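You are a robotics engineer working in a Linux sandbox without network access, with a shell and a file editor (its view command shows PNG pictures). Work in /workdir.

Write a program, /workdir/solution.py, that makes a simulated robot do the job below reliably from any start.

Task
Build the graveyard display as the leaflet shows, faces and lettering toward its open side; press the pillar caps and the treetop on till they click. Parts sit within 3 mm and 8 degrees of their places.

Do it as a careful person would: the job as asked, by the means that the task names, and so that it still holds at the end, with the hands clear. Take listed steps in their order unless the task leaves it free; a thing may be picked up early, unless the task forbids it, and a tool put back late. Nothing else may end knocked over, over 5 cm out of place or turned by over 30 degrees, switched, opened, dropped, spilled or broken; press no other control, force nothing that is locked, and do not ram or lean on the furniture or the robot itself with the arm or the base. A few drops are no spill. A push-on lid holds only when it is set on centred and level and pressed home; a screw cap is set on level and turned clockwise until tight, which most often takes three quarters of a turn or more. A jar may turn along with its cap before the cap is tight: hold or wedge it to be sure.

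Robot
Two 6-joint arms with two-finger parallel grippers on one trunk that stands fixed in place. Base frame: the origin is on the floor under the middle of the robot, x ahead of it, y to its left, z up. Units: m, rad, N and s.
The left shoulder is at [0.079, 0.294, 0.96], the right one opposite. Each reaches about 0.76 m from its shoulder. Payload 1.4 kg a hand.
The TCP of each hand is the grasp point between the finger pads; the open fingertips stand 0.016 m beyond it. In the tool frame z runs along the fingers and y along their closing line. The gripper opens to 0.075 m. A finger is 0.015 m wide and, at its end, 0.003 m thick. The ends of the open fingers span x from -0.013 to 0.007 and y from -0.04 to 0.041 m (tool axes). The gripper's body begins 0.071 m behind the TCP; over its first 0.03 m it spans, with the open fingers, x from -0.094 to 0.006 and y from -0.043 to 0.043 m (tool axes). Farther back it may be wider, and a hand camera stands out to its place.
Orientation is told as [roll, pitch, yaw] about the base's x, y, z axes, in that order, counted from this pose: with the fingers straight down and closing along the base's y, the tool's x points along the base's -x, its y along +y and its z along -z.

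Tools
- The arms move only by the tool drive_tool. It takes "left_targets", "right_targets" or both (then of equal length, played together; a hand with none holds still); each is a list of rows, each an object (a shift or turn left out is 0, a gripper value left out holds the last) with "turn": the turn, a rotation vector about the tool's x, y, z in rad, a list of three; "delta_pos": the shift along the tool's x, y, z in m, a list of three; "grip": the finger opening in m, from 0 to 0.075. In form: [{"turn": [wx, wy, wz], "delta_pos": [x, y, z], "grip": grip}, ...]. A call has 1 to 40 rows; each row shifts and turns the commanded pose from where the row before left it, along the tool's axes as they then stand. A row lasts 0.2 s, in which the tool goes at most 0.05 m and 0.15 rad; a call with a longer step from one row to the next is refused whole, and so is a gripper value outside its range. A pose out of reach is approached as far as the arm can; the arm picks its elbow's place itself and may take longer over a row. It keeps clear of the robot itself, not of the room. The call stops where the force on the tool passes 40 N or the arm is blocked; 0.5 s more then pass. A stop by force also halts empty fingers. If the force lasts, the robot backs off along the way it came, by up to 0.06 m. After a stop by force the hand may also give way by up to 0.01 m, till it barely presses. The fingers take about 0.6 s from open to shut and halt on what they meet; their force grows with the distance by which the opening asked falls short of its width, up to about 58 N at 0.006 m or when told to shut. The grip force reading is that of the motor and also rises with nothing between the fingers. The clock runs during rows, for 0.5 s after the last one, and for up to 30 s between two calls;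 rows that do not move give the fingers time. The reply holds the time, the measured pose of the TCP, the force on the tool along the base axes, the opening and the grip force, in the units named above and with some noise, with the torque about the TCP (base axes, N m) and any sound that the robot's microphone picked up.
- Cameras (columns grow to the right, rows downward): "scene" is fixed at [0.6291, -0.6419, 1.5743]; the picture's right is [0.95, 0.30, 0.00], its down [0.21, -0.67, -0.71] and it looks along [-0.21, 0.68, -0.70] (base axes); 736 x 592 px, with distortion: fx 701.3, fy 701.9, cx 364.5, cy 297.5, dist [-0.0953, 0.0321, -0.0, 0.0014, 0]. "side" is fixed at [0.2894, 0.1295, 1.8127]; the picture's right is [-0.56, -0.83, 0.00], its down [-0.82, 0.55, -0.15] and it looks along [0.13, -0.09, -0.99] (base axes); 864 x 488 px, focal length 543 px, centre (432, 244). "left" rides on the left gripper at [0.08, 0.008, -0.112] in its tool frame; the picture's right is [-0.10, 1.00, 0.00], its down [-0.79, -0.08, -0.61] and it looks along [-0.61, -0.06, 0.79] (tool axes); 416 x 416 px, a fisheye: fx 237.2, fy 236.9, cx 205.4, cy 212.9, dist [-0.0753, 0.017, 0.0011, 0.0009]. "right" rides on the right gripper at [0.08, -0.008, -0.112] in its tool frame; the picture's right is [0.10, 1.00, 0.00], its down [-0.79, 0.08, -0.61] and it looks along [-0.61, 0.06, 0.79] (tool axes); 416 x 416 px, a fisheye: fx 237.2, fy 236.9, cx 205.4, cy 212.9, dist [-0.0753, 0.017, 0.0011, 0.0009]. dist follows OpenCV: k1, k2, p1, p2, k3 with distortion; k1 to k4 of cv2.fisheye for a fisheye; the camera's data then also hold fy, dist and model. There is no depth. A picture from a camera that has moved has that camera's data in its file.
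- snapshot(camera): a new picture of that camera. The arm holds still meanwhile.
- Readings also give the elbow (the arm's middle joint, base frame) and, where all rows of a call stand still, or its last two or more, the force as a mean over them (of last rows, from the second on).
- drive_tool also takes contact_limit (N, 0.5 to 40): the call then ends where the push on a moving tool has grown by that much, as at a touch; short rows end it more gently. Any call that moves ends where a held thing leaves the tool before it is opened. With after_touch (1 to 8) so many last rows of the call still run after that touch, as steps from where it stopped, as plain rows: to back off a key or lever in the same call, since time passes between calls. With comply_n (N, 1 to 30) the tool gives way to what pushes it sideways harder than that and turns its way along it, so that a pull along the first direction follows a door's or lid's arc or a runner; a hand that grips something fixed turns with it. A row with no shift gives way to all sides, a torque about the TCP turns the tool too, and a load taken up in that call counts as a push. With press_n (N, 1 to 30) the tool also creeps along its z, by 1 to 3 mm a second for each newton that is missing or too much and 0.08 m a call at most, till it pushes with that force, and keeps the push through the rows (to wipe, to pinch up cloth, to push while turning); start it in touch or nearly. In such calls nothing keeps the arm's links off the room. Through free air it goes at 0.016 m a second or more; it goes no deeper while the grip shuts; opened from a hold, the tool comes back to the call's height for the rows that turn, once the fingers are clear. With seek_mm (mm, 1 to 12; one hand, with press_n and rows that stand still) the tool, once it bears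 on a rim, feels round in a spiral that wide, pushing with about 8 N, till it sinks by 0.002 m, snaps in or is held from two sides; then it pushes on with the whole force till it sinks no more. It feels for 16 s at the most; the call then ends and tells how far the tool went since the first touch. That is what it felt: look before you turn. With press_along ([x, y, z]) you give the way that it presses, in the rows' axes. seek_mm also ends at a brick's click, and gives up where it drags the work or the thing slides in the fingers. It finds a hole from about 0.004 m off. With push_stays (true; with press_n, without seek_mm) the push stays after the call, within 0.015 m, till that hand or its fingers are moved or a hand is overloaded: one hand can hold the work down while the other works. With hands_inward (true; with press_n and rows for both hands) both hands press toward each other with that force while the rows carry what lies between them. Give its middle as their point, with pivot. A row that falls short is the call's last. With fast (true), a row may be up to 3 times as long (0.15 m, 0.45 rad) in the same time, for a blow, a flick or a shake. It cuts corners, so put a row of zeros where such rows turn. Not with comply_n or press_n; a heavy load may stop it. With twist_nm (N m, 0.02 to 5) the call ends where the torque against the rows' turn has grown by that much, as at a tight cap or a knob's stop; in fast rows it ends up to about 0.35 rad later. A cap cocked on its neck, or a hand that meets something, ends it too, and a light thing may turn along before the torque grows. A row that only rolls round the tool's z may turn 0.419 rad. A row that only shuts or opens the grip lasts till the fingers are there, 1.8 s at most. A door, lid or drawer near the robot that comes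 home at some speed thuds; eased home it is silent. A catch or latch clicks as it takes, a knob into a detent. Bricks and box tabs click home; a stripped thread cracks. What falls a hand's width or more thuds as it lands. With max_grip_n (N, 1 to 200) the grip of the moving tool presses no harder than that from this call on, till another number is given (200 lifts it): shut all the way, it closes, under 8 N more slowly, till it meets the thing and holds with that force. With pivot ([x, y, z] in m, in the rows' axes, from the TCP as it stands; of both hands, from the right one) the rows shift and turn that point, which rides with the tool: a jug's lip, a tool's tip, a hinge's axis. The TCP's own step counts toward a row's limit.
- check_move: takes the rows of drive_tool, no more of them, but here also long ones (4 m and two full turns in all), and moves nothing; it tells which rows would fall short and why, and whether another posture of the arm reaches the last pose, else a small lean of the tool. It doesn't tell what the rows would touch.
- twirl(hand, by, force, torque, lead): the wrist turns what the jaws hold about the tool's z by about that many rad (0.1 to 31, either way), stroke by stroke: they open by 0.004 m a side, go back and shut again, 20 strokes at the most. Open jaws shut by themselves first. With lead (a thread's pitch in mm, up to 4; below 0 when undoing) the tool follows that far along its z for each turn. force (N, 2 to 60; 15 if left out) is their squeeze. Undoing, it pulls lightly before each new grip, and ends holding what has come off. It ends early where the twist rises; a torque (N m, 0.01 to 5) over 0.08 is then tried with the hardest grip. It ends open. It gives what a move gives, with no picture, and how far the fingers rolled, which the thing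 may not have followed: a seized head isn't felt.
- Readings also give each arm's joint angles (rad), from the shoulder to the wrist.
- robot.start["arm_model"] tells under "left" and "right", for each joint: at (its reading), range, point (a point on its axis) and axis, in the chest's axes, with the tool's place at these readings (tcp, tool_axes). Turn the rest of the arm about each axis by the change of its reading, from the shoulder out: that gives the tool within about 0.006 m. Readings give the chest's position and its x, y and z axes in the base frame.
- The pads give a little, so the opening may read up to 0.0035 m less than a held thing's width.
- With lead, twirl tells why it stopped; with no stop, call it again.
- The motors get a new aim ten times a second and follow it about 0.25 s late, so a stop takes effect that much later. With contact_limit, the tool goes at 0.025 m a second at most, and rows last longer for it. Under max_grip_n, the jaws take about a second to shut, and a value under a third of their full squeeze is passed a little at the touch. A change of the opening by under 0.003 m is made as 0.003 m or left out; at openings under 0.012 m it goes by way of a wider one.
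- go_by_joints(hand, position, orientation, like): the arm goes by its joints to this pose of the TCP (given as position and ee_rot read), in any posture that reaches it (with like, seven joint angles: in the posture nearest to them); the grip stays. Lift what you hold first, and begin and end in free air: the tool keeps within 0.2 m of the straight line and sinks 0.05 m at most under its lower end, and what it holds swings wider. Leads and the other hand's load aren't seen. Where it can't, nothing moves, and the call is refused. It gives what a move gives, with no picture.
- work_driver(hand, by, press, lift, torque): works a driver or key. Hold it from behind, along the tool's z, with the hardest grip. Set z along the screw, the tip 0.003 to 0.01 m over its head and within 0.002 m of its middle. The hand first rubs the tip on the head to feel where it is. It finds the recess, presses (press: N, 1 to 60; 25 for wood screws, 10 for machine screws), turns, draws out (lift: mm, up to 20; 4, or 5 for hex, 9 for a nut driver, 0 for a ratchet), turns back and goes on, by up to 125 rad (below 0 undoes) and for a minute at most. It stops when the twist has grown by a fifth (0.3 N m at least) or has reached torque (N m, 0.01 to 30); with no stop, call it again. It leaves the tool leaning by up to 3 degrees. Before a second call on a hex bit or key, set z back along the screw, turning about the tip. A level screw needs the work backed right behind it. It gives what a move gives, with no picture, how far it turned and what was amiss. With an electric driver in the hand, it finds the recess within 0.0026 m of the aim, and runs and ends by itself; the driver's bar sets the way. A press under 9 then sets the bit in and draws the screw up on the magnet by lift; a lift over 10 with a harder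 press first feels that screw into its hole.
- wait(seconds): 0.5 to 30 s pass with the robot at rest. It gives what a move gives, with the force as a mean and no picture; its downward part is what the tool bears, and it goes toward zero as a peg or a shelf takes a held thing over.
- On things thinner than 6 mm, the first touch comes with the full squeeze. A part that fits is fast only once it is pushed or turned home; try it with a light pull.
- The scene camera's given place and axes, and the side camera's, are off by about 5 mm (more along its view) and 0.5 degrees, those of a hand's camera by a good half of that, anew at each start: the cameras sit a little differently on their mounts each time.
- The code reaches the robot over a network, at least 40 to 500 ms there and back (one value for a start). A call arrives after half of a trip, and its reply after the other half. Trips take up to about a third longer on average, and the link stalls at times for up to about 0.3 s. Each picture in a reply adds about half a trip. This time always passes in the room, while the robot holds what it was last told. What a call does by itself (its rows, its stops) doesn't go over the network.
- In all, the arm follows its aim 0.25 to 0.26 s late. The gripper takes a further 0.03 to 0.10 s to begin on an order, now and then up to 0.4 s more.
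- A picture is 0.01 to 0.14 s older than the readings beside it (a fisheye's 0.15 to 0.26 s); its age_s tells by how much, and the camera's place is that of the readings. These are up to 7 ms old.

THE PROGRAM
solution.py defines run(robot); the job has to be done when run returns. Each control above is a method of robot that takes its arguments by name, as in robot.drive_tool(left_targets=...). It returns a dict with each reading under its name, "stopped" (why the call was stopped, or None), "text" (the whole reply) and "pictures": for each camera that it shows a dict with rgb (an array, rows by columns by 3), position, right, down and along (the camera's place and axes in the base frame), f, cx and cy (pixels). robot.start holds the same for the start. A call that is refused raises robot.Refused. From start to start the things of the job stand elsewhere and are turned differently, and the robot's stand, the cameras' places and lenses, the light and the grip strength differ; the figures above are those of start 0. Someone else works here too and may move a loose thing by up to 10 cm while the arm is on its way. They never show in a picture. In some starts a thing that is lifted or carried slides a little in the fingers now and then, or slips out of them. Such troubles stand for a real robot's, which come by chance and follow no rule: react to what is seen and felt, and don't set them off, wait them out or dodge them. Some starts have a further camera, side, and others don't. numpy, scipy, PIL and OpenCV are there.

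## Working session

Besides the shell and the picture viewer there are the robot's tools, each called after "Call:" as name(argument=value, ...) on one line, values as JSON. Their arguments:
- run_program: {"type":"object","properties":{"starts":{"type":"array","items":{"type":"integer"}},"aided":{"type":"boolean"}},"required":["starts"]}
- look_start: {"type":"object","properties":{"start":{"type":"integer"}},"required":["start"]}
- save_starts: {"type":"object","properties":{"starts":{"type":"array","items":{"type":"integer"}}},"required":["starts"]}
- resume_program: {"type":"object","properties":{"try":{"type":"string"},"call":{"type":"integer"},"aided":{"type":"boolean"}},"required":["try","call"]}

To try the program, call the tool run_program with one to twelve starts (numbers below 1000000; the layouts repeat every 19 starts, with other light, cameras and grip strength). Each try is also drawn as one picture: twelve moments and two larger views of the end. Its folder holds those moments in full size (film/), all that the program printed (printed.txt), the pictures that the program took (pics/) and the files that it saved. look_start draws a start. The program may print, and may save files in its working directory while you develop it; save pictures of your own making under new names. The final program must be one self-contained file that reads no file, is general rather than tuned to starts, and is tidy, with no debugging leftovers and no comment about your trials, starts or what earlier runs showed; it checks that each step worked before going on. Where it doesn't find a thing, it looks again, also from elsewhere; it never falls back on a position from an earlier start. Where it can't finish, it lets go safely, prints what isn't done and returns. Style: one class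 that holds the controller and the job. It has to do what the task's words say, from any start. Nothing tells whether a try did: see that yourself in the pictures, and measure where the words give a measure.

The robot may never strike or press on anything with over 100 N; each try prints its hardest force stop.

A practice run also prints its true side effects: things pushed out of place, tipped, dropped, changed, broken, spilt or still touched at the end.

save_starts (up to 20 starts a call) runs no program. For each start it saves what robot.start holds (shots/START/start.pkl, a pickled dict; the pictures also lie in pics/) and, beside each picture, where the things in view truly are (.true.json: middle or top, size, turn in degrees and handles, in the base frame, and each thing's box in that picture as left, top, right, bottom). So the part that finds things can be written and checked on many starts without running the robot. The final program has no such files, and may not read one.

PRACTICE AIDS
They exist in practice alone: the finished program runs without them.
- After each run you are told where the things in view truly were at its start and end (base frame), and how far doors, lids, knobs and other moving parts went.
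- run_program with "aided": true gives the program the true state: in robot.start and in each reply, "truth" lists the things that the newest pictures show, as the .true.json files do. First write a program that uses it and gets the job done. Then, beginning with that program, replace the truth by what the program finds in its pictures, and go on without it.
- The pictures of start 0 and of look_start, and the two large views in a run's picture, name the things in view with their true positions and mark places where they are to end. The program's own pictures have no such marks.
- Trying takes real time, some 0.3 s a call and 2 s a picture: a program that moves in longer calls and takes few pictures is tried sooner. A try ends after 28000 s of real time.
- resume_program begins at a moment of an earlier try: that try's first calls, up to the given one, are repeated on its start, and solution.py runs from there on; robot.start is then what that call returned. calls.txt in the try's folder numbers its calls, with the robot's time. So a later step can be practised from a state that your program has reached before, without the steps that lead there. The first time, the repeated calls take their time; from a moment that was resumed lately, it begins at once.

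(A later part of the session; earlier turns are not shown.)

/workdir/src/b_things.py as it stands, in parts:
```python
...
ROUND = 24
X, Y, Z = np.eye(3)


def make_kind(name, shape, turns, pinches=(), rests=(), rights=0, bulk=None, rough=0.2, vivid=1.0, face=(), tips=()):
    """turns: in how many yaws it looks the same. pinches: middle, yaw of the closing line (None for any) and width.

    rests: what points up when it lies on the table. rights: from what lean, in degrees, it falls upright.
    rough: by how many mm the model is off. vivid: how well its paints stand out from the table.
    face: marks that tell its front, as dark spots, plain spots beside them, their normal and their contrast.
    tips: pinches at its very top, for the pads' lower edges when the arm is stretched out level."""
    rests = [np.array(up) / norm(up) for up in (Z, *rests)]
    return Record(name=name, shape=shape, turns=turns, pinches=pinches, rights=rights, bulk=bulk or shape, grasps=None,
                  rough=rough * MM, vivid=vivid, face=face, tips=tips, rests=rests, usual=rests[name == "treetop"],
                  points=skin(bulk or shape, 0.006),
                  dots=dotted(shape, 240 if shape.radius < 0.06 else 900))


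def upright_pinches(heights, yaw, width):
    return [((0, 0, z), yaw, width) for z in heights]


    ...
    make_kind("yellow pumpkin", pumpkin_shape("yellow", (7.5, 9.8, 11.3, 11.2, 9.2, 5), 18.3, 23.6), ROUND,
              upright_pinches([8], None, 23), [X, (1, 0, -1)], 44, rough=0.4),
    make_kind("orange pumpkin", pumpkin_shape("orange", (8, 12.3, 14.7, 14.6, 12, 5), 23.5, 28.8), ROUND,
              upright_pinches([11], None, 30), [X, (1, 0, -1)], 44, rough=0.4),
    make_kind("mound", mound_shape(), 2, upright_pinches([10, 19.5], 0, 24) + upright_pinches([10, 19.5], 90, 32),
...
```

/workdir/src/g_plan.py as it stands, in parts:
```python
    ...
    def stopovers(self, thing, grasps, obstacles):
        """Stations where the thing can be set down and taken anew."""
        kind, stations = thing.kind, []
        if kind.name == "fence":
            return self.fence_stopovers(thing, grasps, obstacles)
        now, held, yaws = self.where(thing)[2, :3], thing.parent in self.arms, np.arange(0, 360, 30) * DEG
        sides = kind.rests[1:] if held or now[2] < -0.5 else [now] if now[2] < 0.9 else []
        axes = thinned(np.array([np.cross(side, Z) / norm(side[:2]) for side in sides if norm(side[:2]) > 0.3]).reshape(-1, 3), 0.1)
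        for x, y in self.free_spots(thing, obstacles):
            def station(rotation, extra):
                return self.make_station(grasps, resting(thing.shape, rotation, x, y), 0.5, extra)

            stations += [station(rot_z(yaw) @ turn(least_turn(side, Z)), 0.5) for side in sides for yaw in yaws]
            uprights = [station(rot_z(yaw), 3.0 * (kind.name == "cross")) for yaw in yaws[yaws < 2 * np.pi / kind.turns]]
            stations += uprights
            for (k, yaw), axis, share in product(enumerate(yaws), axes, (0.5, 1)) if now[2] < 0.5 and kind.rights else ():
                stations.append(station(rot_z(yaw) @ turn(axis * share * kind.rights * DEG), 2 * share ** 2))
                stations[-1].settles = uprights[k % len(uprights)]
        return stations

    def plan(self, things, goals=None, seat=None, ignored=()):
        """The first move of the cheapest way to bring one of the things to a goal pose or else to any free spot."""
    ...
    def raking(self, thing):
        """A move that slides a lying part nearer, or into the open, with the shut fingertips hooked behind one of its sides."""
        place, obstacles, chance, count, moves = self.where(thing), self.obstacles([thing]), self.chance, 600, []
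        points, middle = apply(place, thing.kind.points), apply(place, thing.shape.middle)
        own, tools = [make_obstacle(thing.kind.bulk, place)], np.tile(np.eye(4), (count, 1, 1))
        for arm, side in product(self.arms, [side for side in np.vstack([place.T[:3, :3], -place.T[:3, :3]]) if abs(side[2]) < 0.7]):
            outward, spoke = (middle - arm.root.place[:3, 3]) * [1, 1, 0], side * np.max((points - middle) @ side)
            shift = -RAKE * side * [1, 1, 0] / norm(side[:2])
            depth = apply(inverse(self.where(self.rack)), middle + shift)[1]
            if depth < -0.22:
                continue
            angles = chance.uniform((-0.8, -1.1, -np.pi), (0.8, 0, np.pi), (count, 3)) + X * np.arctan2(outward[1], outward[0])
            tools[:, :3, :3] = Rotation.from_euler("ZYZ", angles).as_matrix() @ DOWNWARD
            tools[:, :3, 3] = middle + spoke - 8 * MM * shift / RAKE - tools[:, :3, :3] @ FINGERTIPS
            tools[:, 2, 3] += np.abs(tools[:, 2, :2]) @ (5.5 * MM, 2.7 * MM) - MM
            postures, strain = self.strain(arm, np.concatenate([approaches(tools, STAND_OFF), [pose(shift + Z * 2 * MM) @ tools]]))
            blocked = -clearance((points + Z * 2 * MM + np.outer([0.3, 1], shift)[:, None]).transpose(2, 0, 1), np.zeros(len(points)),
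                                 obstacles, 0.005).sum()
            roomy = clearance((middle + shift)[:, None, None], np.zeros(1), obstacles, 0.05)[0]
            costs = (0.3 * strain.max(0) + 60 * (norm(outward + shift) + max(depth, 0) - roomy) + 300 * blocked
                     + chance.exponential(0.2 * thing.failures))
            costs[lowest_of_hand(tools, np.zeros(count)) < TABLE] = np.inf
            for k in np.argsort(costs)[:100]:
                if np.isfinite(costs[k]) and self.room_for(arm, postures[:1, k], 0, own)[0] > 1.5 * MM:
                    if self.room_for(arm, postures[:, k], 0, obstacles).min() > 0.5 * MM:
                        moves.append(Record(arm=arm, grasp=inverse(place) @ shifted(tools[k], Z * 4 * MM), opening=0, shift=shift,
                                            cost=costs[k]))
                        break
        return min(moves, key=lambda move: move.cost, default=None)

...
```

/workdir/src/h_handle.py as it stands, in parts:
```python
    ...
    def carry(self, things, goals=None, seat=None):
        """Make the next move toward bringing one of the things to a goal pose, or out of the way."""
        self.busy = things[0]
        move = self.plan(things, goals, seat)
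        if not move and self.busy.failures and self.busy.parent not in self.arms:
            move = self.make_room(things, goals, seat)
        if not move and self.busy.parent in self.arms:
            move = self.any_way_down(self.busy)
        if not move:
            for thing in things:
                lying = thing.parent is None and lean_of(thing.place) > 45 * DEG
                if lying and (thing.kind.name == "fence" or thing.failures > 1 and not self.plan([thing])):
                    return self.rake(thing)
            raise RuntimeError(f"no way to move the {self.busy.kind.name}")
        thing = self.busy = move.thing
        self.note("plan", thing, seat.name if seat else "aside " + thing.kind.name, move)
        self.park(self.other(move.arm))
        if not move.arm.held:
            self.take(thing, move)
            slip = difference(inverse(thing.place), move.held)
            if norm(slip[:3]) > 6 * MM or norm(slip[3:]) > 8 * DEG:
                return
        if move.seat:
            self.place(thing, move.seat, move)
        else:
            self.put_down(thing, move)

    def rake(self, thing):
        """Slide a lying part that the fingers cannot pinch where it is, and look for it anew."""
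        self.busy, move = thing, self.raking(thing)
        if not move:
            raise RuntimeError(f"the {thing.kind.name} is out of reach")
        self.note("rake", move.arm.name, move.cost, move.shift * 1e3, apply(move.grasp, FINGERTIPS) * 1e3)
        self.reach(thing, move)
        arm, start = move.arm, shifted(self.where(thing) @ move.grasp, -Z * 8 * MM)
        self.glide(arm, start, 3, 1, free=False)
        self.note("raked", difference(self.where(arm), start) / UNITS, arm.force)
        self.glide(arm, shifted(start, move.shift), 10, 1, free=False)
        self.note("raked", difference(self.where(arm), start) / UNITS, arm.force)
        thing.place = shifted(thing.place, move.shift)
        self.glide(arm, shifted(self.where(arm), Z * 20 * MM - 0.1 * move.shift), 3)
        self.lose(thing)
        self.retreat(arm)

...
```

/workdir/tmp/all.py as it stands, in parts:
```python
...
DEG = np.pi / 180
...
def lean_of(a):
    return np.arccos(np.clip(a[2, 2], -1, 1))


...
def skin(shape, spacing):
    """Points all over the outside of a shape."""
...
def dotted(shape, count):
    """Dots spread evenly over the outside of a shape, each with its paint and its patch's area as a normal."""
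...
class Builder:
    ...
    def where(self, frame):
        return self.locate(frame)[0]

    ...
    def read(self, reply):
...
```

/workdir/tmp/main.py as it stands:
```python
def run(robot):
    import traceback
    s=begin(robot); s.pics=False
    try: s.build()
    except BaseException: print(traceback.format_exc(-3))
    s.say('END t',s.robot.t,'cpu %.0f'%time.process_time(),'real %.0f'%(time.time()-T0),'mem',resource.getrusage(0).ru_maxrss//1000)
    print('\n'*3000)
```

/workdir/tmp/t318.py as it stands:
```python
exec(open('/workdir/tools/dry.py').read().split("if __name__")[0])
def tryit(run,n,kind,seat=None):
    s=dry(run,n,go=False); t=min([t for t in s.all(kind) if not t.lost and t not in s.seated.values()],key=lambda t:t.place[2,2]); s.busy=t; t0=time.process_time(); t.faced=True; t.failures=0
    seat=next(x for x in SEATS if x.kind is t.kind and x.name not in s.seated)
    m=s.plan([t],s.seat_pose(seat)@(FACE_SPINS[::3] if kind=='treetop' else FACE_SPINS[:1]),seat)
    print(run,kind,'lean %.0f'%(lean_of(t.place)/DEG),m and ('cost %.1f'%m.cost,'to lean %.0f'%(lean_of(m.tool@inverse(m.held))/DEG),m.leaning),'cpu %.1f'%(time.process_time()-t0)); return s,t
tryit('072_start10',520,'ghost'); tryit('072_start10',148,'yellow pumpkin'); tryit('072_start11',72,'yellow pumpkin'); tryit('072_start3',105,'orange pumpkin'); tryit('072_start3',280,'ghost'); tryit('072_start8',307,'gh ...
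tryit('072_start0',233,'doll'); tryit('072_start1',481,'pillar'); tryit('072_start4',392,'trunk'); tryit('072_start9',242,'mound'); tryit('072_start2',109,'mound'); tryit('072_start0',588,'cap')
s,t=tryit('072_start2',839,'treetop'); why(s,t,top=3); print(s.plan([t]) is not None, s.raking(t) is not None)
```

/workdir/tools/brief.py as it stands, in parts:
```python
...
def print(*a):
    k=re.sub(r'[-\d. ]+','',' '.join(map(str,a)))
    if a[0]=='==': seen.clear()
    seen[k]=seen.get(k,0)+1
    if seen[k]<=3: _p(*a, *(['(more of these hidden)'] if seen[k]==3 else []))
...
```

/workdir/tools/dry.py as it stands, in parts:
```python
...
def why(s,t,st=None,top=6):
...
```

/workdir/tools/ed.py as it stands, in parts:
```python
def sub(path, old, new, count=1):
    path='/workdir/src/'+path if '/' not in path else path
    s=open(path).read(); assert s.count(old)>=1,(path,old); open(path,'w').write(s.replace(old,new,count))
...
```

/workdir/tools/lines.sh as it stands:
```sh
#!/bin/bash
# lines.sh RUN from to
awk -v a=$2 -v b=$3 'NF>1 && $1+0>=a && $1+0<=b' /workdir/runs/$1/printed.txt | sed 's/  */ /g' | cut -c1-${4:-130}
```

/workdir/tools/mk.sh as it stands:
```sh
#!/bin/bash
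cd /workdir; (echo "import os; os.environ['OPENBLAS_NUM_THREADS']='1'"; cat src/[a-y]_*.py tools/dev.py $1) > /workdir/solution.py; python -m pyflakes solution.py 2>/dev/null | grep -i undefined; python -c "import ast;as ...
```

```bash
cd /workdir && tools/lines.sh 072_start11 860 1100 150 | grep -v " plinth q\| rack q\| stand q" | head -70; echo; grep -n "TROUBLE\|rake" runs/072_start9/printed.txt | uniq -f1 | tail -22 | cut -c1-160
```

```text
860 press 10 [-0.8 -0.1 -1.8] [0.5 -0.2 9.8] None 0
861 ! None ['heard: snap']
861 press 14 [-1.1 0.2 -3.9] [-0.4 -0.0 13.0] None 1
865 cap q0.06 s1.7 b0.81 
865 PLACED back left cap [0.1 0.6 0.3 -0.3 0.4 -0.2] True
865 PLAN t2157 cpu280 back right cap [380.1 -24.0] left cost 3.8 to back right cap tilts 20 20 w23 z7 lean False
869 landed [-0.8 -0.6 -0.6 0.0 0.0 0.0] [-1.1 1.8 1.5]
870 grip 21.6 of 23.4, 56.0 N
872 cap q0.13 s0.4 b1.00 held [4.0 -0.0 19.3]
874 ! None ['heard: thud, thud']
874 TROUBLE dropped on purpose cap [466.1 3.8 854.9]
874 TROUBLE the cap has slipped out of the fingers
875 ! None ['heard: thud']
892 FOUND cap [434.9 -223.2 739.5] up [0.1 -0.3 1.0] yaw -10 [141.0 518.5 484.2] 
899 SIZED cap 3 views 31 was 17 1@146 c1479 | 112@107 c1705 | 120@57 c1740 | 116@-153 c1750
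899 PLAN t2259 cpu292 back right cap [432.8 -224.6] right cost 4.2 to back right cap tilts 20 20 w23 z7 lean False
901 cap q0.42 s1.9 b-0.05 
901 TROUBLE there is no room for the hand
903 PLAN t2273 cpu293 back right cap [393.6 194.0] left cost 4.3 to back right cap tilts 20 20 w23 z7 lean False
906 cap q0.09 s0.7 b0.86 
908 landed [0.4 0.6 -0.1 0.1 0.2 0.1] [-0.2 0.4 1.9]
909 grip 21.6 of 23.4, 56.1 N
911 cap q0.11 s1.3 b1.00 held [2.8 -0.0 19.3]
913 cap q0.09 s0.7 b1.00 held [3.2 0.1 19.4]
913 pillar q0.13 s1.4 b0.72 err[-0.1 0.2 -0.5]
915 hover [-1.2 1.0 7.6] aside [0.0 0.0] F 0.09
916 cap q0.08 s0.7 b1.00 held [3.3 0.1 19.3]
916 pillar q0.13 s1.4 b0.76 err[-0.1 -0.1 -0.5]
918 hover [0.7 -0.1 0.5] aside [0.0 0.0] F -0.5
919 try [0.8 -0.2 -5.2] aside [0.0 0.0] F 0.4
920 press 6 [-0.5 0.3 -2.3] [1.9 -0.8 6.4] None 0
921 press 10 [-0.8 0.7 -3.2] [-1.1 0.8 10.5] None 0
922 press 14 [-1.4 1.0 -4.4] [-0.6 0.4 13.8] None 0
923 ! None ['heard: snap']
923 press 18 [-3.2 1.1 -6.3] [-0.8 1.2 17.6] None 1
927 cap q0.06 s1.7 b0.89 
927 PLACED back right cap [0.1 0.1 0.2 -0.7 -0.3 0.1] True
927 PLAN t2318 cpu296 front left cap [433.5 -222.8] right cost 4.7 to [388.2 -62.4] tilts 0 0 w23 z7 lean False
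930 cap q0.06 s0.4 b0.74 
932 landed [-0.3 -0.2 0.1 -0.0 0.3 -0.1] [1.0 -0.1 0.5]
933 grip 21.3 of 23.4, 55.7 N
935 cap q0.12 s0.7 b1.00 held [-0.8 -0.0 15.9]
937 cap q0.17 s0.4 b1.00 held [-0.5 -0.1 16.0]
941 cap q0.07 s0.6 b0.85 
943 GAP cap [433.4 -234.1 739.3] -179/247
948 SIZED cap 3 views 5 was 0 0@-172 c362 | 149@-159 c1224?
1000 FOUND cap [717.5 291.3 736.0] up [0.4 -0.5 0.7] yaw 37 [127.7 341.9 223.5] 
1006 SIZED cap 3 views 33 was 42 91@-89 c2242 | 86@24 c2363 | 102@155 c2386 | 120@34 c2434
1006 PLAN t2558 cpu322 front left cap [388.2 -63.0] left cost 1.3 to front left cap tilts 0 0 w23 z7 lean False
1008 cap q0.05 s0.4 b0.92 
1010 landed [-1.6 -1.1 -0.3 -0.1 0.1 -0.2] [-0.6 1.2 0.2]
1013 landed [0.2 0.3 1.3 -0.1 0.2 -0.3] [-0.4 0.6 0.0]
1014 grip 21.3 of 23.4, 56.4 N
1016 cap q0.13 s0.6 b1.00 held [-1.3 -0.0 17.7]
1018 cap q0.09 s1.5 b1.00 held [-1.1 -0.0 17.7]
1018 pillar q0.10 s1.8 b0.37 err[-0.3 0.0 0.5]
1020 hover [-0.6 -0.1 7.2] aside [0.0 0.0] F -0.16
1021 cap q0.09 s1.5 b1.00 held [-0.9 -0.1 17.8]
1021 pillar q0.12 s1.7 b0.40 err[-0.1 0.0 0.6]
1023 hover [-0.4 0.3 0.8] aside [0.0 0.0] F 0.8
1024 try [0.8 0.5 -5.5] aside [0.0 0.0] F 3.3
1025 press 6 [0.1 0.2 -0.4] [-1.1 0.4 4.3] None 0
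1026 press 10 [0.0 0.3 -1.1] [-0.1 0.1 10.2] None 0
1027 press 14 [-0.2 0.2 -1.8] [-0.3 -0.0 14.0] None 0
1028 ! None ['heard: snap']
1028 press 18 [-0.3 0.3 -3.2] [0.3 -0.5 17.9] None 1
1032 cap q0.05 s1.0 b0.49 
1032 PLACED front left cap [-0.1 0.5 0.1 -0.2 0.1 0.1] True
1032 TROUBLE no way to move the cap
1086 FOUND cap [464.4 -178.0 744.4] up [-0.4 -0.4 -0.8] yaw -115 [216.0 821.3 579.7] 

79:65 TROUBLE dropped on purpose headstone [554.0 248.8 800.2]
80:65 TROUBLE the headstone has slipped out of the fingers
113:106 TROUBLE dropped on purpose cap [439.2 251.4 816.5]
114:106 TROUBLE the cap has slipped out of the fingers
175:178 TROUBLE dropped on purpose orange pumpkin [478.7 -57.9 797.1]
176:178 TROUBLE the orange pumpkin has slipped out of the fingers
221:227 TROUBLE dropped on purpose mound [495.9 -10.8 783.7]
222:227 TROUBLE the mound has slipped out of the fingers
624:639 TROUBLE no way to move the pillar
```

```bash
cd /workdir && cat tools/dry.py; cat > tmp/t319.py <<'E'
exec(open('/workdir/tmp/t318.py').read().split("tryit('072_start10'")[0])
s,t=tryit('072_start2',839,'treetop'); print(s.where(t)); why(s,t,top=5); print(s.plan([t]) is not None, s.raking(t) is not None)
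E
tools/mk.sh tmp/main.py; python tmp/t319.py
```

```text
exec(open('/workdir/tools/off.py').read())
os.chdir('/workdir/tmp/out')
class Dry(Dev):
    quiet=True
    def follow(s,arm,path,rest=0,free=True,**o):
        arm.angles=arm.command=path[-1]; s.robot.n+=1
        if o.get('grip') is not None: arm.gap=o['grip']
        return {'stopped':None}
    def send(s,arm,commands,grip=None,**o):
        if grip is not None: arm.gap=grip if grip>.003 or not s.width else s.width; arm.gap=arm.gap if grip else s.width; arm.squeeze=20
    width=0
    def pinch(s,thing,move):
        s.width=move.width
        try: Builder.pinch(s,thing,move)
        finally: s.width=0
    def draw_out(s,*a): pass
    def snapshot(s,arm): return None
    def track(s,*a): return True
    def track_held(s,*a): pass
    def screened(s,*a): return False
    def watch_plinth(s,v): return True
    def notice_gaps(s,v): pass
    def inspect(s,t):
        if t.signs[36]>t.signs[0]+.3 and t.kind.name=='headstone': t.place=t.place@FACE_SPINS[36]
        t.faced=True
    def audit(s): pass
    def size_up(s,t): t.sized=True
    def search(s,t): t.searches+=1
    def keep(s,tag): pass
    def click(s,*a): return True
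    def insert(s,thing,seat,move):
        arm=move.arm; goal=s.seat_pose(seat)@pose(rotation=s.seat_pose(seat)[:3,:3].T@(move.tool@inverse(move.held))[:3,:3])@inverse(thing.place)
        s.travel(arm,shifted(goal,Z*(seat.depth+HOVER))); s.check_room(arm,goal,move.width,[thing]); s.glide(arm,goal); thing.fast=seat.kind.name=='cap'
    def note(s,what,*a):
        if what=='trouble':
            s.log.append((str(a[0]) if type(a[0]) is RuntimeError else __import__('traceback').format_exc(-3))+':'+(s.busy.kind.name if s.busy else ''))
            if len(s.log)>s.stop: raise KeyboardInterrupt
        if what=='plan': s.costs.append((a[1],a[2].cost))
        if what in('plan','trouble','drag','handle','fork') and not s.quiet: Dev.note(s,what,*a)
def dry(run,n=None,quiet=True,stop=8,go=True):
    fs=sorted(glob.glob(f'/workdir/runs/{run}/state_*.pkl')); f=[x for x in fs if int(x[-8:-4])>=25][0] if n is None else [x for x in fs if int(x[-8:-4])<=n][-1]
    s=restored(Dry,NoRobot(),f); s.quiet,s.log,s.costs,s.stop,s.surveyed=quiet,[],[],stop,True
    for a in s.arms:
        if 'fixed' in run: a.angles=a.command=s.readings_for(a,pose((0.28,0.45*a.side,0.98),hand_turn(0,15*DEG))); a.parked=True
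    for t in s.things: t.failures=0 if n is None else t.failures; t.setbacks=0
    if not go: return s
    t0=time.process_time()
    try: s.build()
    except KeyboardInterrupt: print('gave up at',next(x.name for x in SEATS if not s.done(x)))
    print(run,'moves',len(s.costs),'drags',s.drags,'cpu %.0f'%(time.process_time()-t0),dict(Counter(s.log)),[(n,round(float(c))) for n,c in s.costs if c>4],flush=True)
    return s
RUNS={k:f'fixed{k}' for k in range(19)}
def why(s,t,st=None,top=6):
    g=grasp_table(t.kind); st=st or s.source_station(t,g); obs=s.obstacles([t]); names=['beam','furn']+[x.kind.name for x in s.things if x is not t and not x.lost]
    print(t.kind.name,f1(st.place[:3,3]*1e3),'up',f1(st.place[2,:3]),'yaw %.0f'%(yaw_of(st.place)/DEG),'hopeful',np.isfinite(st.costs).sum((1,2)))
    for i,arm in enumerate(s.arms):
        I=np.argwhere(np.isfinite(st.costs[i])); I=I[s.chance.permutation(len(I))[:400]]; rows=[]
        for f,v in I:
            T=st.place@g.tools[f,v]; P,strain=s.strain(arm,approaches(T[None],st.rise)[:,0]); rows.append((s.room_for(arm,P,g.openings[f,v],obs).min()-9*np.isinf(strain.max()),f,v,T,P,strain))
        rows.sort(key=lambda r:-r[0]); seen=set()
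        for r,f,v,T,P,strain in rows:
            k=(round(lean_of(T),1),round(np.arctan2(T[1,2],T[0,2]),1))
            if k in seen or len(seen)>=top: continue
            seen.add(k); own=s.room_for(arm,P,g.openings[f,v],[])
            print('  ',arm.name,'tilt %.0f bear %.0f z%.0f'%(180-lean_of(T)/DEG,np.arctan2(T[1,2],T[0,2])/DEG,apply(g.held[f,v],g.spots[f])[2]*1e3),'strain %.1f %.1f'%(strain[0],strain.max()),'tab %.1f'%(own.min()*1e3),[(n,round(float(q.min())*1e3),int(q.argmin())) for n,o in zip(names,obs) for q in [s.room_for(arm,P,g.openings[f,v],[o])] if q.min()<min(own.min()-1e-4,.003)][:3])
def route_why(s,arm,goal,gap):
    other=s.other(arm); names=['beam','furn']+[x.kind.name for x in s.things if x is not arm.held and not x.lost]+['other']
    obs=s.obstacles([arm.held])+[s.arm_obstacle(other,s.posture(other),other.gap,0.03)]; load=apply(arm.held.place,arm.held.kind.points) if arm.held else None
    for nm,q in (('start',s.posture(arm)),('goal',goal)):
        T=arm.root.place@arm_frames(arm.side,q)[6]; own=s.room_for(arm,q[None],gap,[],False,load,.03)[0]
        print('   ',arm.name,nm,f1(T[:3,3]*1e3),'tilt %.0f'%(180-lean_of(T)/DEG),q.round(2),'held' if arm.held else '','gap %.0f own %.0f'%(gap*1e3,own*1e3),[(n,round(float(r)*1e3)) for n,o in zip(names,obs) for r in s.room_for(arm,q[None],gap,[o],False,load,.03) if r<min(own,.02)-1e-4])
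def _route(s,arm,goal,gap,strictness):
    r=Builder.route(s,arm,goal,gap,strictness)
    if r is None and strictness<.31 and len(s.log)<2: route_why(s,arm,goal,gap)
    return r
Dry.route=_route
if __name__=='__main__' and 'dry.py' in sys.argv[0]:
    for k in [int(x) for x in sys.argv[1:] if x!='v'] or RUNS: dry(RUNS[k],quiet='v' not in sys.argv)Traceback (most recent call last):
  File "/workdir/tmp/t319.py", line 2, in <module>
    s,t=tryit('072_start2',839,'treetop'); print(s.where(t)); why(s,t,top=5); print(s.plan([t]) is not None, s.raking(t) is not None)
        ~~~~~^^^^^^^^^^^^^^^^^^^^^^^^^^^^
  File "<string>", line 3, in tryit
ValueError: min() iterable argument is empty
```

```bash
cd /workdir && grep -n "treetop" runs/072_start2/printed.txt | tail -12 | cut -c1-170; cat > tmp/t319.py <<'E'
exec(open('/workdir/tmp/t318.py').read().split("tryit('072_start10'")[0])
s,t=tryit('072_start2',872,'treetop'); print(s.where(t)); why(s,t,top=5); print(s.plan([t]) is not None, s.raking(t) is not None)
E
python tmp/t319.py
```

```text
1036:893 SIZED treetop 3 views 10 was 0 2@-7 c3828 | 3@-131 c4238? | 2@117 c4566 | 176@126 c8840?
1037:893 TROUBLE no way to move the treetop
1038:Setback: no way to move the treetop.
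1039:893 TROUBLE no way to move the treetop
1040:Setback: no way to move the treetop.
1056:908 FOUND treetop [551.5 -149.7 740.0] up [0.0 0.0 1.0] yaw 141 [1845.9 2157.2 1964.2] 
1062:916 SIZED treetop 3 views 10 was 0 2@3 c2408? | 2@-142 c3380 | 2@107 c3543 | 169@4 c8291?
1063:916 TROUBLE no way to move the treetop
1064:Setback: no way to move the treetop.
1065:918 TROUBLE no way to move the treetop
1066:Setback: no way to move the treetop.
1076:RuntimeError: no way to move the treetopTraceback (most recent call last):
  File "/workdir/tmp/t319.py", line 2, in <module>
    s,t=tryit('072_start2',872,'treetop'); print(s.where(t)); why(s,t,top=5); print(s.plan([t]) is not None, s.raking(t) is not None)
        ~~~~~^^^^^^^^^^^^^^^^^^^^^^^^^^^^
  File "<string>", line 3, in tryit
ValueError: min() iterable argument is empty
```

```bash
cd /workdir && ls runs/072_start2/state_* | tail -8 | xargs -n1 basename | tr '\n' ' '; sed -i 's/872/916/' tmp/t319.py; python tmp/t319.py
```

```text
state_0853.pkl state_0864.pkl state_0870.pkl state_0871.pkl state_0886.pkl state_0893.pkl state_0908.pkl state_0916.pkl 072_start2 treetop lean 0 None cpu 2.6
[[-0.77 -0.64  0.    0.55]
 [ 0.64 -0.77  0.   -0.15]
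 [ 0.    0.    1.    0.74]
 [ 0.    0.    0.    1.  ]]
treetop [551.6 -149.2 740.0] up [0.0 0.0 1.0] yaw 140 hopeful [0 1]
   right tilt 20 bear 107 z6 strain 3.7 inf tab 8.1 [('furn', -33, 0)]
False True
```

```bash
cd /workdir && PYTHONPATH=tools python - <<'E'
from ed import *
sub('src/g_plan.py','''        sides = kind.rests[1:] if held or now[2] < -0.5 else [now] if now[2] < 0.9 else []
''','''        sides = kind.rests[1 + kind.rolls:] if held or now[2] < -0.5 else [now] if now[2] < 0.9 else []
''')
sub('src/b_things.py','''points=skin(bulk or shape, 0.006),
                  dots=dotted(shape, 240 if shape.radius < 0.06 else 900))''','''rolls="pumpkin" in name, points=skin(bulk or shape, 0.006),
                  dots=dotted(shape, 240 if shape.radius < 0.06 else 900))''')
sub('src/h_handle.py','''                lying = thing.parent is None and lean_of(thing.place) > 45 * DEG
                if lying and (thing.kind.name == "fence" or thing.failures > 1 and not self.plan([thing])):
                    return self.rake(thing)
''','''                lying = lean_of(thing.place) > 45 * DEG
                hopeless = thing.failures > (1 if lying else 5) and not self.plan([thing])
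                if thing.parent is None and (hopeless or lying and thing.kind.name == "fence"):
                    return self.rake(thing)
''')
sub('src/g_plan.py','A move that slides a lying part nearer','A move that slides a part nearer')
sub('src/h_handle.py','Slide a lying part that','Slide a part that')
E
tools/mk.sh tmp/main.py; sed -i "s/^s,t=tryit('072_start2',839.*//" tmp/t318.py; python tmp/t318.py
```

```text
072_start10 ghost lean 94 ('cost 11.6', 'to lean 94', np.False_) cpu 1.8
072_start10 yellow pumpkin lean 133 None cpu 2.3
072_start11 yellow pumpkin lean 134 ('cost 13.6', 'to lean 44', np.False_) cpu 0.6
072_start3 orange pumpkin lean 138 None cpu 12.9
072_start3 ghost lean 96 ('cost 19.0', 'to lean 96', np.False_) cpu 10.1
072_start8 ghost lean 94 ('cost 10.8', 'to lean 94', np.False_) cpu 2.1
072_start0 doll lean 93 ('cost 12.0', 'to lean 93', np.False_) cpu 2.4
072_start1 pillar lean 89 ('cost 18.4', 'to lean 89', np.True_) cpu 4.1
072_start4 trunk lean 93 ('cost 13.9', 'to lean 93', np.False_) cpu 1.8
072_start9 mound lean 153 ('cost 14.3', 'to lean 90', np.True_) cpu 9.1
072_start2 mound lean 89 ('cost 10.5', 'to lean 89', np.False_) cpu 2.8
072_start0 cap lean 109 ('cost 18.2', 'to lean 109', np.True_) cpu 5.6
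```

```bash
cd /workdir && for k in 0 1 2 3 4 5 6 8 9 10 11 12; do echo -n "s$k: "; grep "SIZEDTRUE.*pumpkin" runs/072_start$k/printed.txt | awk '{printf "%s:%s:%s ", $1, substr($3,1,1), $6}'; echo; done; grep "PLAN.*pumpkin\|SIZEDTRUE.*pumpkin" runs/072_start11/printed.txt | cut -c1-140 | head -12
```

```text
s0: 
s1: 62:y:0 
s2: 
s3: 61:y:0 105:o:139 126:o:73 
s4: 
s5: 135:y:0 
s6: 160:o:173 175:o:173 
s8: 
s9: 192:o:0 
s10: 148:y:133 168:y:131 187:y:133 207:y:132 228:y:131 248:y:131 267:y:133 290:y:107 309:y:107 330:y:0 
s11: 72:y:133 95:y:131 123:y:132 158:y:132 177:y:107 201:y:0 
s12: 79:o:0 
36 PLAN t112 cpu15 aside orange pumpkin [394.5 46.8] right cost 0.4 to [387.6 -193.1] tilts 0 0 w30 z11 lean False
49 PLAN t144 cpu17 aside yellow pumpkin [380.7 113.5] left cost 0.5 to [489.3 276.4] tilts 0 0 w23 z8 lean False
72 SIZEDTRUE yellow pumpkin tilt 133 yaw -83.0 mine 59 [-4.0 0.7 0.4]
72 PLAN t203 cpu25 aside yellow pumpkin [384.5 131.2] left cost 2.3 to [496.2 272.5] tilts 15 15 w23 z8 lean False
95 SIZEDTRUE yellow pumpkin tilt 131 yaw -166.0 mine -14 [-3.3 2.0 0.4]
104 PLAN t273 cpu33 yellow pumpkin [499.2 281.2] left cost 11.4 to [495.1 266.3] tilts 46 10 w23 z8 lean False
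123 SIZEDTRUE yellow pumpkin tilt 132 yaw 153.0 mine -121 [-4.1 1.7 0.8]
123 PLAN t313 cpu41 yellow pumpkin [465.3 278.0] left cost 12.5 to [434.4 -63.0] tilts 5 40 w23 z8 lean False
158 SIZEDTRUE yellow pumpkin tilt 132 yaw 1.0 mine 68 [-4.5 0.3 -0.0]
158 PLAN t397 cpu49 yellow pumpkin [425.3 -72.1] right cost 11.2 to [440.2 -72.9] tilts 31 10 w23 z8 lean False
177 SIZEDTRUE yellow pumpkin tilt 107 yaw -84.0 mine -6 [-4.3 1.2 -0.4]
177 PLAN t441 cpu54 yellow pumpkin [438.0 -74.8] left cost 10.3 to [424.8 -74.9] tilts 47 40 w23 z8 lean False
```

```bash
cd /workdir && grep -l "sized_" tmp/*.py; cat tools/off.py | head -60; grep "SIZED.*pumpkin" runs/072_start10/printed.txt | tail -6 | cut -c1-150;  grep "SIZED.*pumpkin" runs/072_start3/printed.txt | tail -2 | cut -c1-150
```

```text
tmp/all.py
# offline: exec(open('tools/off.py').read()); s=load('034_start1')
import os,glob,sys
os.environ['OPENBLAS_NUM_THREADS']='1'
exec(compile(''.join(open(f).read() for f in sorted(glob.glob('/workdir/src/[a-y]_*.py'))+['/workdir/tools/dev.py']),'/workdir/tmp/all.py','exec'))
open('/workdir/tmp/all.py','w').write(''.join(open(f).read() for f in sorted(glob.glob('/workdir/src/[a-y]_*.py'))+['/workdir/tools/dev.py']))
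class NoRobot:
    start={}
    class Refused(Exception): pass
def load(run,n=None):
    fs=sorted(glob.glob(f'/workdir/runs/{run}/state_*.pkl')); f=fs[-1] if n is None else [x for x in fs if int(x[-8:-4])<=n][-1]
    print(f); return restored(Dev,NoRobot(),f)
import json
class Replay:
    """Gives the recorded pictures of a run by call number."""
    start={}
    class Refused(Exception): pass
    def __init__(s,run):
        d='/workdir/runs/'+run; snaps=[int(l.split()[0]) for l in open(d+'/calls.txt') if 'snapshot' in l]
        fs=[f for f in sorted(glob.glob(d+'/pics/*.png'),key=lambda f:int(f.split('/')[-1].split('_')[0]) if f.split('/')[-1][0].isdigit() else 0) if '/000_' not in f and '_end' not in f]
        s.files=dict(zip(snaps[-len(fs):],fs)); s.at=0
    def snapshot(s,camera):
        f=s.files[s.at]; p=json.load(open(f[:-4]+'.json')); p['rgb']=cv2.imread(f)[...,::-1]; s.last=p
        if 'centre' in p: p['cx'],p['cy']=p['centre']
        return {'pictures':{camera:p}}
def shot(s,R,arm,n):
    s.robot.r=R; R.at=n; s.robot.n=n-1; return s.snapshot(arm)
def shot2(s,R,n):
    R.at=n; name='left' if 'left' in R.files[n] else 'right'; arm=s.arms[name=='right']; p=R.snapshot(name)['pictures'][name]
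    arm.position=(inverse(arm_root(arm.side)) @ given_pose(p) @ inverse(CAMERA_MOUNTS[arm.side]))[:3,3]; arm.gap=.075; arm.way=np.zeros(6); s.wander(arm,.3); return shot(s,R,arm,n)
def true_of(st,word):
    T=json.load(open(glob.glob(f'/workdir/shots/{st}/pics/*scene.true.json')[0])); T=T['things'] if isinstance(T,dict) else T
    return [t for t in T if word in t['name']]
290 SIZED yellow pumpkin 3 views 35 was 94 105@144 c1287 | 76@-33 c1624? | 92@171 c1767 | 100@17 c1775
290 SIZEDTRUE yellow pumpkin tilt 107 yaw 58.0 mine -36 [-9.8 -10.9 0.1]
309 SIZED yellow pumpkin 3 views 35 was 0 99@145 c1337 | 126@157 c1671 | 86@-109 c1768 | 84@-34 c1781
309 SIZEDTRUE yellow pumpkin tilt 107 yaw 58.0 mine -34 [-10.6 -10.8 1.0]
330 SIZED yellow pumpkin 3 views 35 was 0 1@55 c930 | 86@10 c1711 | 89@139 c1764 | 88@-88 c1780
330 SIZEDTRUE yellow pumpkin tilt 0 yaw -103.0 mine 1 [-10.2 -11.4 0.5]
126 SIZED orange pumpkin 3 views 35 was 83 78@89 c2172 | 98@-94 c2577 | 136@-75 c3037 | 85@60 c3173
126 SIZEDTRUE orange pumpkin tilt 73 yaw 48.0 mine -91 [-10.1 -0.1 0.3]
```

```bash
cd /workdir && PYTHONPATH=tools python - <<'E'
from ed import *
sub('src/g_plan.py','kind.rests[1 + kind.rolls:]','kind.rests[1:]')
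sub('src/b_things.py','rolls="pumpkin" in name, ','')
sub('src/b_things.py','upright_pinches([8], None, 23), [X, (1, 0, -1)], 44','upright_pinches([8], None, 23), PUMPKIN_RESTS, 44')
sub('src/b_things.py','upright_pinches([11], None, 30), [X, (1, 0, -1)], 44','upright_pinches([11], None, 30), PUMPKIN_RESTS, 44')
sub('src/b_things.py','X, Y, Z = np.eye(3)\n','X, Y, Z = np.eye(3)\nPUMPKIN_RESTS = [(1, 0, 0.36), (1, 0, -0.25), (1, 0, -1)]\n')
E
tools/mk.sh tmp/main.py; cat > tmp/t320.py <<'E'
exec(open('/workdir/tmp/t318.py').read().split("tryit('072_start10'")[0])
tryit('072_start10',148,'yellow pumpkin'); tryit('072_start10',187,'yellow pumpkin'); tryit('072_start10',290,'yellow pumpkin'); tryit('072_start11',72,'yellow pumpkin'); tryit('072_start11',123,'yellow pumpkin');tryit('072_start3',105,'orange pumpkin'); tryit('072_start3',126,'orange pumpkin')
E
python tmp/t320.py
```

```text
072_start10 yellow pumpkin lean 133 ('cost 14.9', 'to lean 135', np.False_) cpu 7.9
072_start10 yellow pumpkin lean 129 ('cost 9.6', 'to lean 70', np.False_) cpu 1.0
072_start10 yellow pumpkin lean 105 ('cost 8.9', 'to lean 44', np.False_) cpu 0.8
072_start11 yellow pumpkin lean 134 ('cost 11.6', 'to lean 70', np.False_) cpu 4.1
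072_start11 yellow pumpkin lean 132 ('cost 11.7', 'to lean 70', np.False_) cpu 2.1
072_start3 orange pumpkin lean 138 ('cost 12.0', 'to lean 70', np.False_) cpu 2.1
072_start3 orange pumpkin lean 78 ('cost 5.0', 'to lean 22', np.False_) cpu 1.8
```

```bash
cd /workdir && nproc; for g in "0 1 2 3 4" "5 6 7 8 9" "10 11 12 13 14" "15 16 17 18"; do python tools/dry.py $g > tmp/out/dry_${g// /_}.txt 2>&1 & done; wait; cat tmp/out/dry_*_*.txt | cut -c1-260
```

```text
2
The graveyard display is built.
fixed0 moves 22 drags 1 cpu 24 {} [('doll', 5), ('treetop', 10)]
The graveyard display is built.
fixed1 moves 20 drags 0 cpu 24 {} [('yellow pumpkin', 5), ('mound', 4), ('treetop', 10)]
The graveyard display is built.
fixed2 moves 25 drags 0 cpu 33 {} [('headstone', 15), ('headstone', 7), ('back right cap', 13), ('front right cap', 12), ('front right cap', 7), ('treetop', 9), ('treetop', 5)]
The graveyard display is built.
fixed3 moves 22 drags 0 cpu 30 {} [('mound', 6), ('back right cap', 5), ('treetop', 8)]
The graveyard display is built.
fixed4 moves 21 drags 1 cpu 20 {} [('mound', 5), ('treetop', 11), ('treetop', 5)]
The graveyard display is built.
fixed10 moves 25 drags 1 cpu 25 {} [('doll', 4), ('back fence', 5), ('left fence', 8), ('right fence', 4), ('treetop', 9), ('treetop', 6)]
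The graveyard display is built.
fixed11 moves 24 drags 1 cpu 25 {} [('mound', 6), ('treetop', 11)]
The graveyard display is built.
fixed12 moves 23 drags 0 cpu 27 {} [('mound', 4), ('front right cap', 5), ('treetop', 10), ('treetop', 5)]
The graveyard display is built.
fixed13 moves 23 drags 0 cpu 45 {} [('mound', 8), ('front right cap', 5), ('treetop', 15), ('treetop', 9)]
The graveyard display is built.
fixed14 moves 24 drags 1 cpu 25 {} [('yellow pumpkin', 4), ('mound', 6), ('left fence', 8), ('right fence', 4), ('back right cap', 5), ('front right cap', 7), ('treetop', 10)]
The graveyard display is built.
fixed15 moves 23 drags 1 cpu 17 {} [('yellow pumpkin', 8), ('right fence', 6), ('front left cap', 9), ('front right cap', 5), ('treetop', 5)]
The graveyard display is built.
fixed16 moves 24 drags 1 cpu 22 {} [('front right cap', 7), ('treetop', 6)]
The graveyard display is built.
fixed17 moves 25 drags 1 cpu 24 {} [('ghost', 5), ('front right cap', 7), ('treetop', 9), ('treetop', 5)]
The graveyard display is built.
fixed18 moves 22 drags 1 cpu 26 {} [('treetop', 8)]
The graveyard display is built.
fixed5 moves 26 drags 1 cpu 33 {} [('headstone', 4), ('doll', 6), ('back right cap', 4), ('treetop', 12)]
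The graveyard display is built.
fixed6 moves 26 drags 1 cpu 30 {} [('mound', 9), ('mound', 4), ('headstone', 11), ('ghost', 9), ('front right pillar', 4), ('treetop', 9), ('treetop', 5)]
The graveyard display is built.
fixed7 moves 29 drags 1 cpu 52 {} [('cross', 10), ('trunk', 11), ('left fence', 6), ('right fence', 6), ('back right cap', 5), ('treetop', 16), ('treetop', 9), ('treetop', 5)]
The graveyard display is built.
fixed8 moves 24 drags 1 cpu 25 {} [('treetop', 24), ('treetop', 5)]
Setback: no way to move the pillar.
The graveyard display is built.
fixed9 moves 28 drags 1 cpu 34 {'no way to move the pillar:pillar': 1} [('headstone', 5), ('front right pillar', 18), ('left fence', 8), ('right fence', 5), ('back right cap', 10), ('back right cap', 5), ('treetop', 10)]
```

```bash
cd /workdir && cp -r src tmp/src_073 && tools/mk.sh tmp/e40.py
```

```text
(no output)
```

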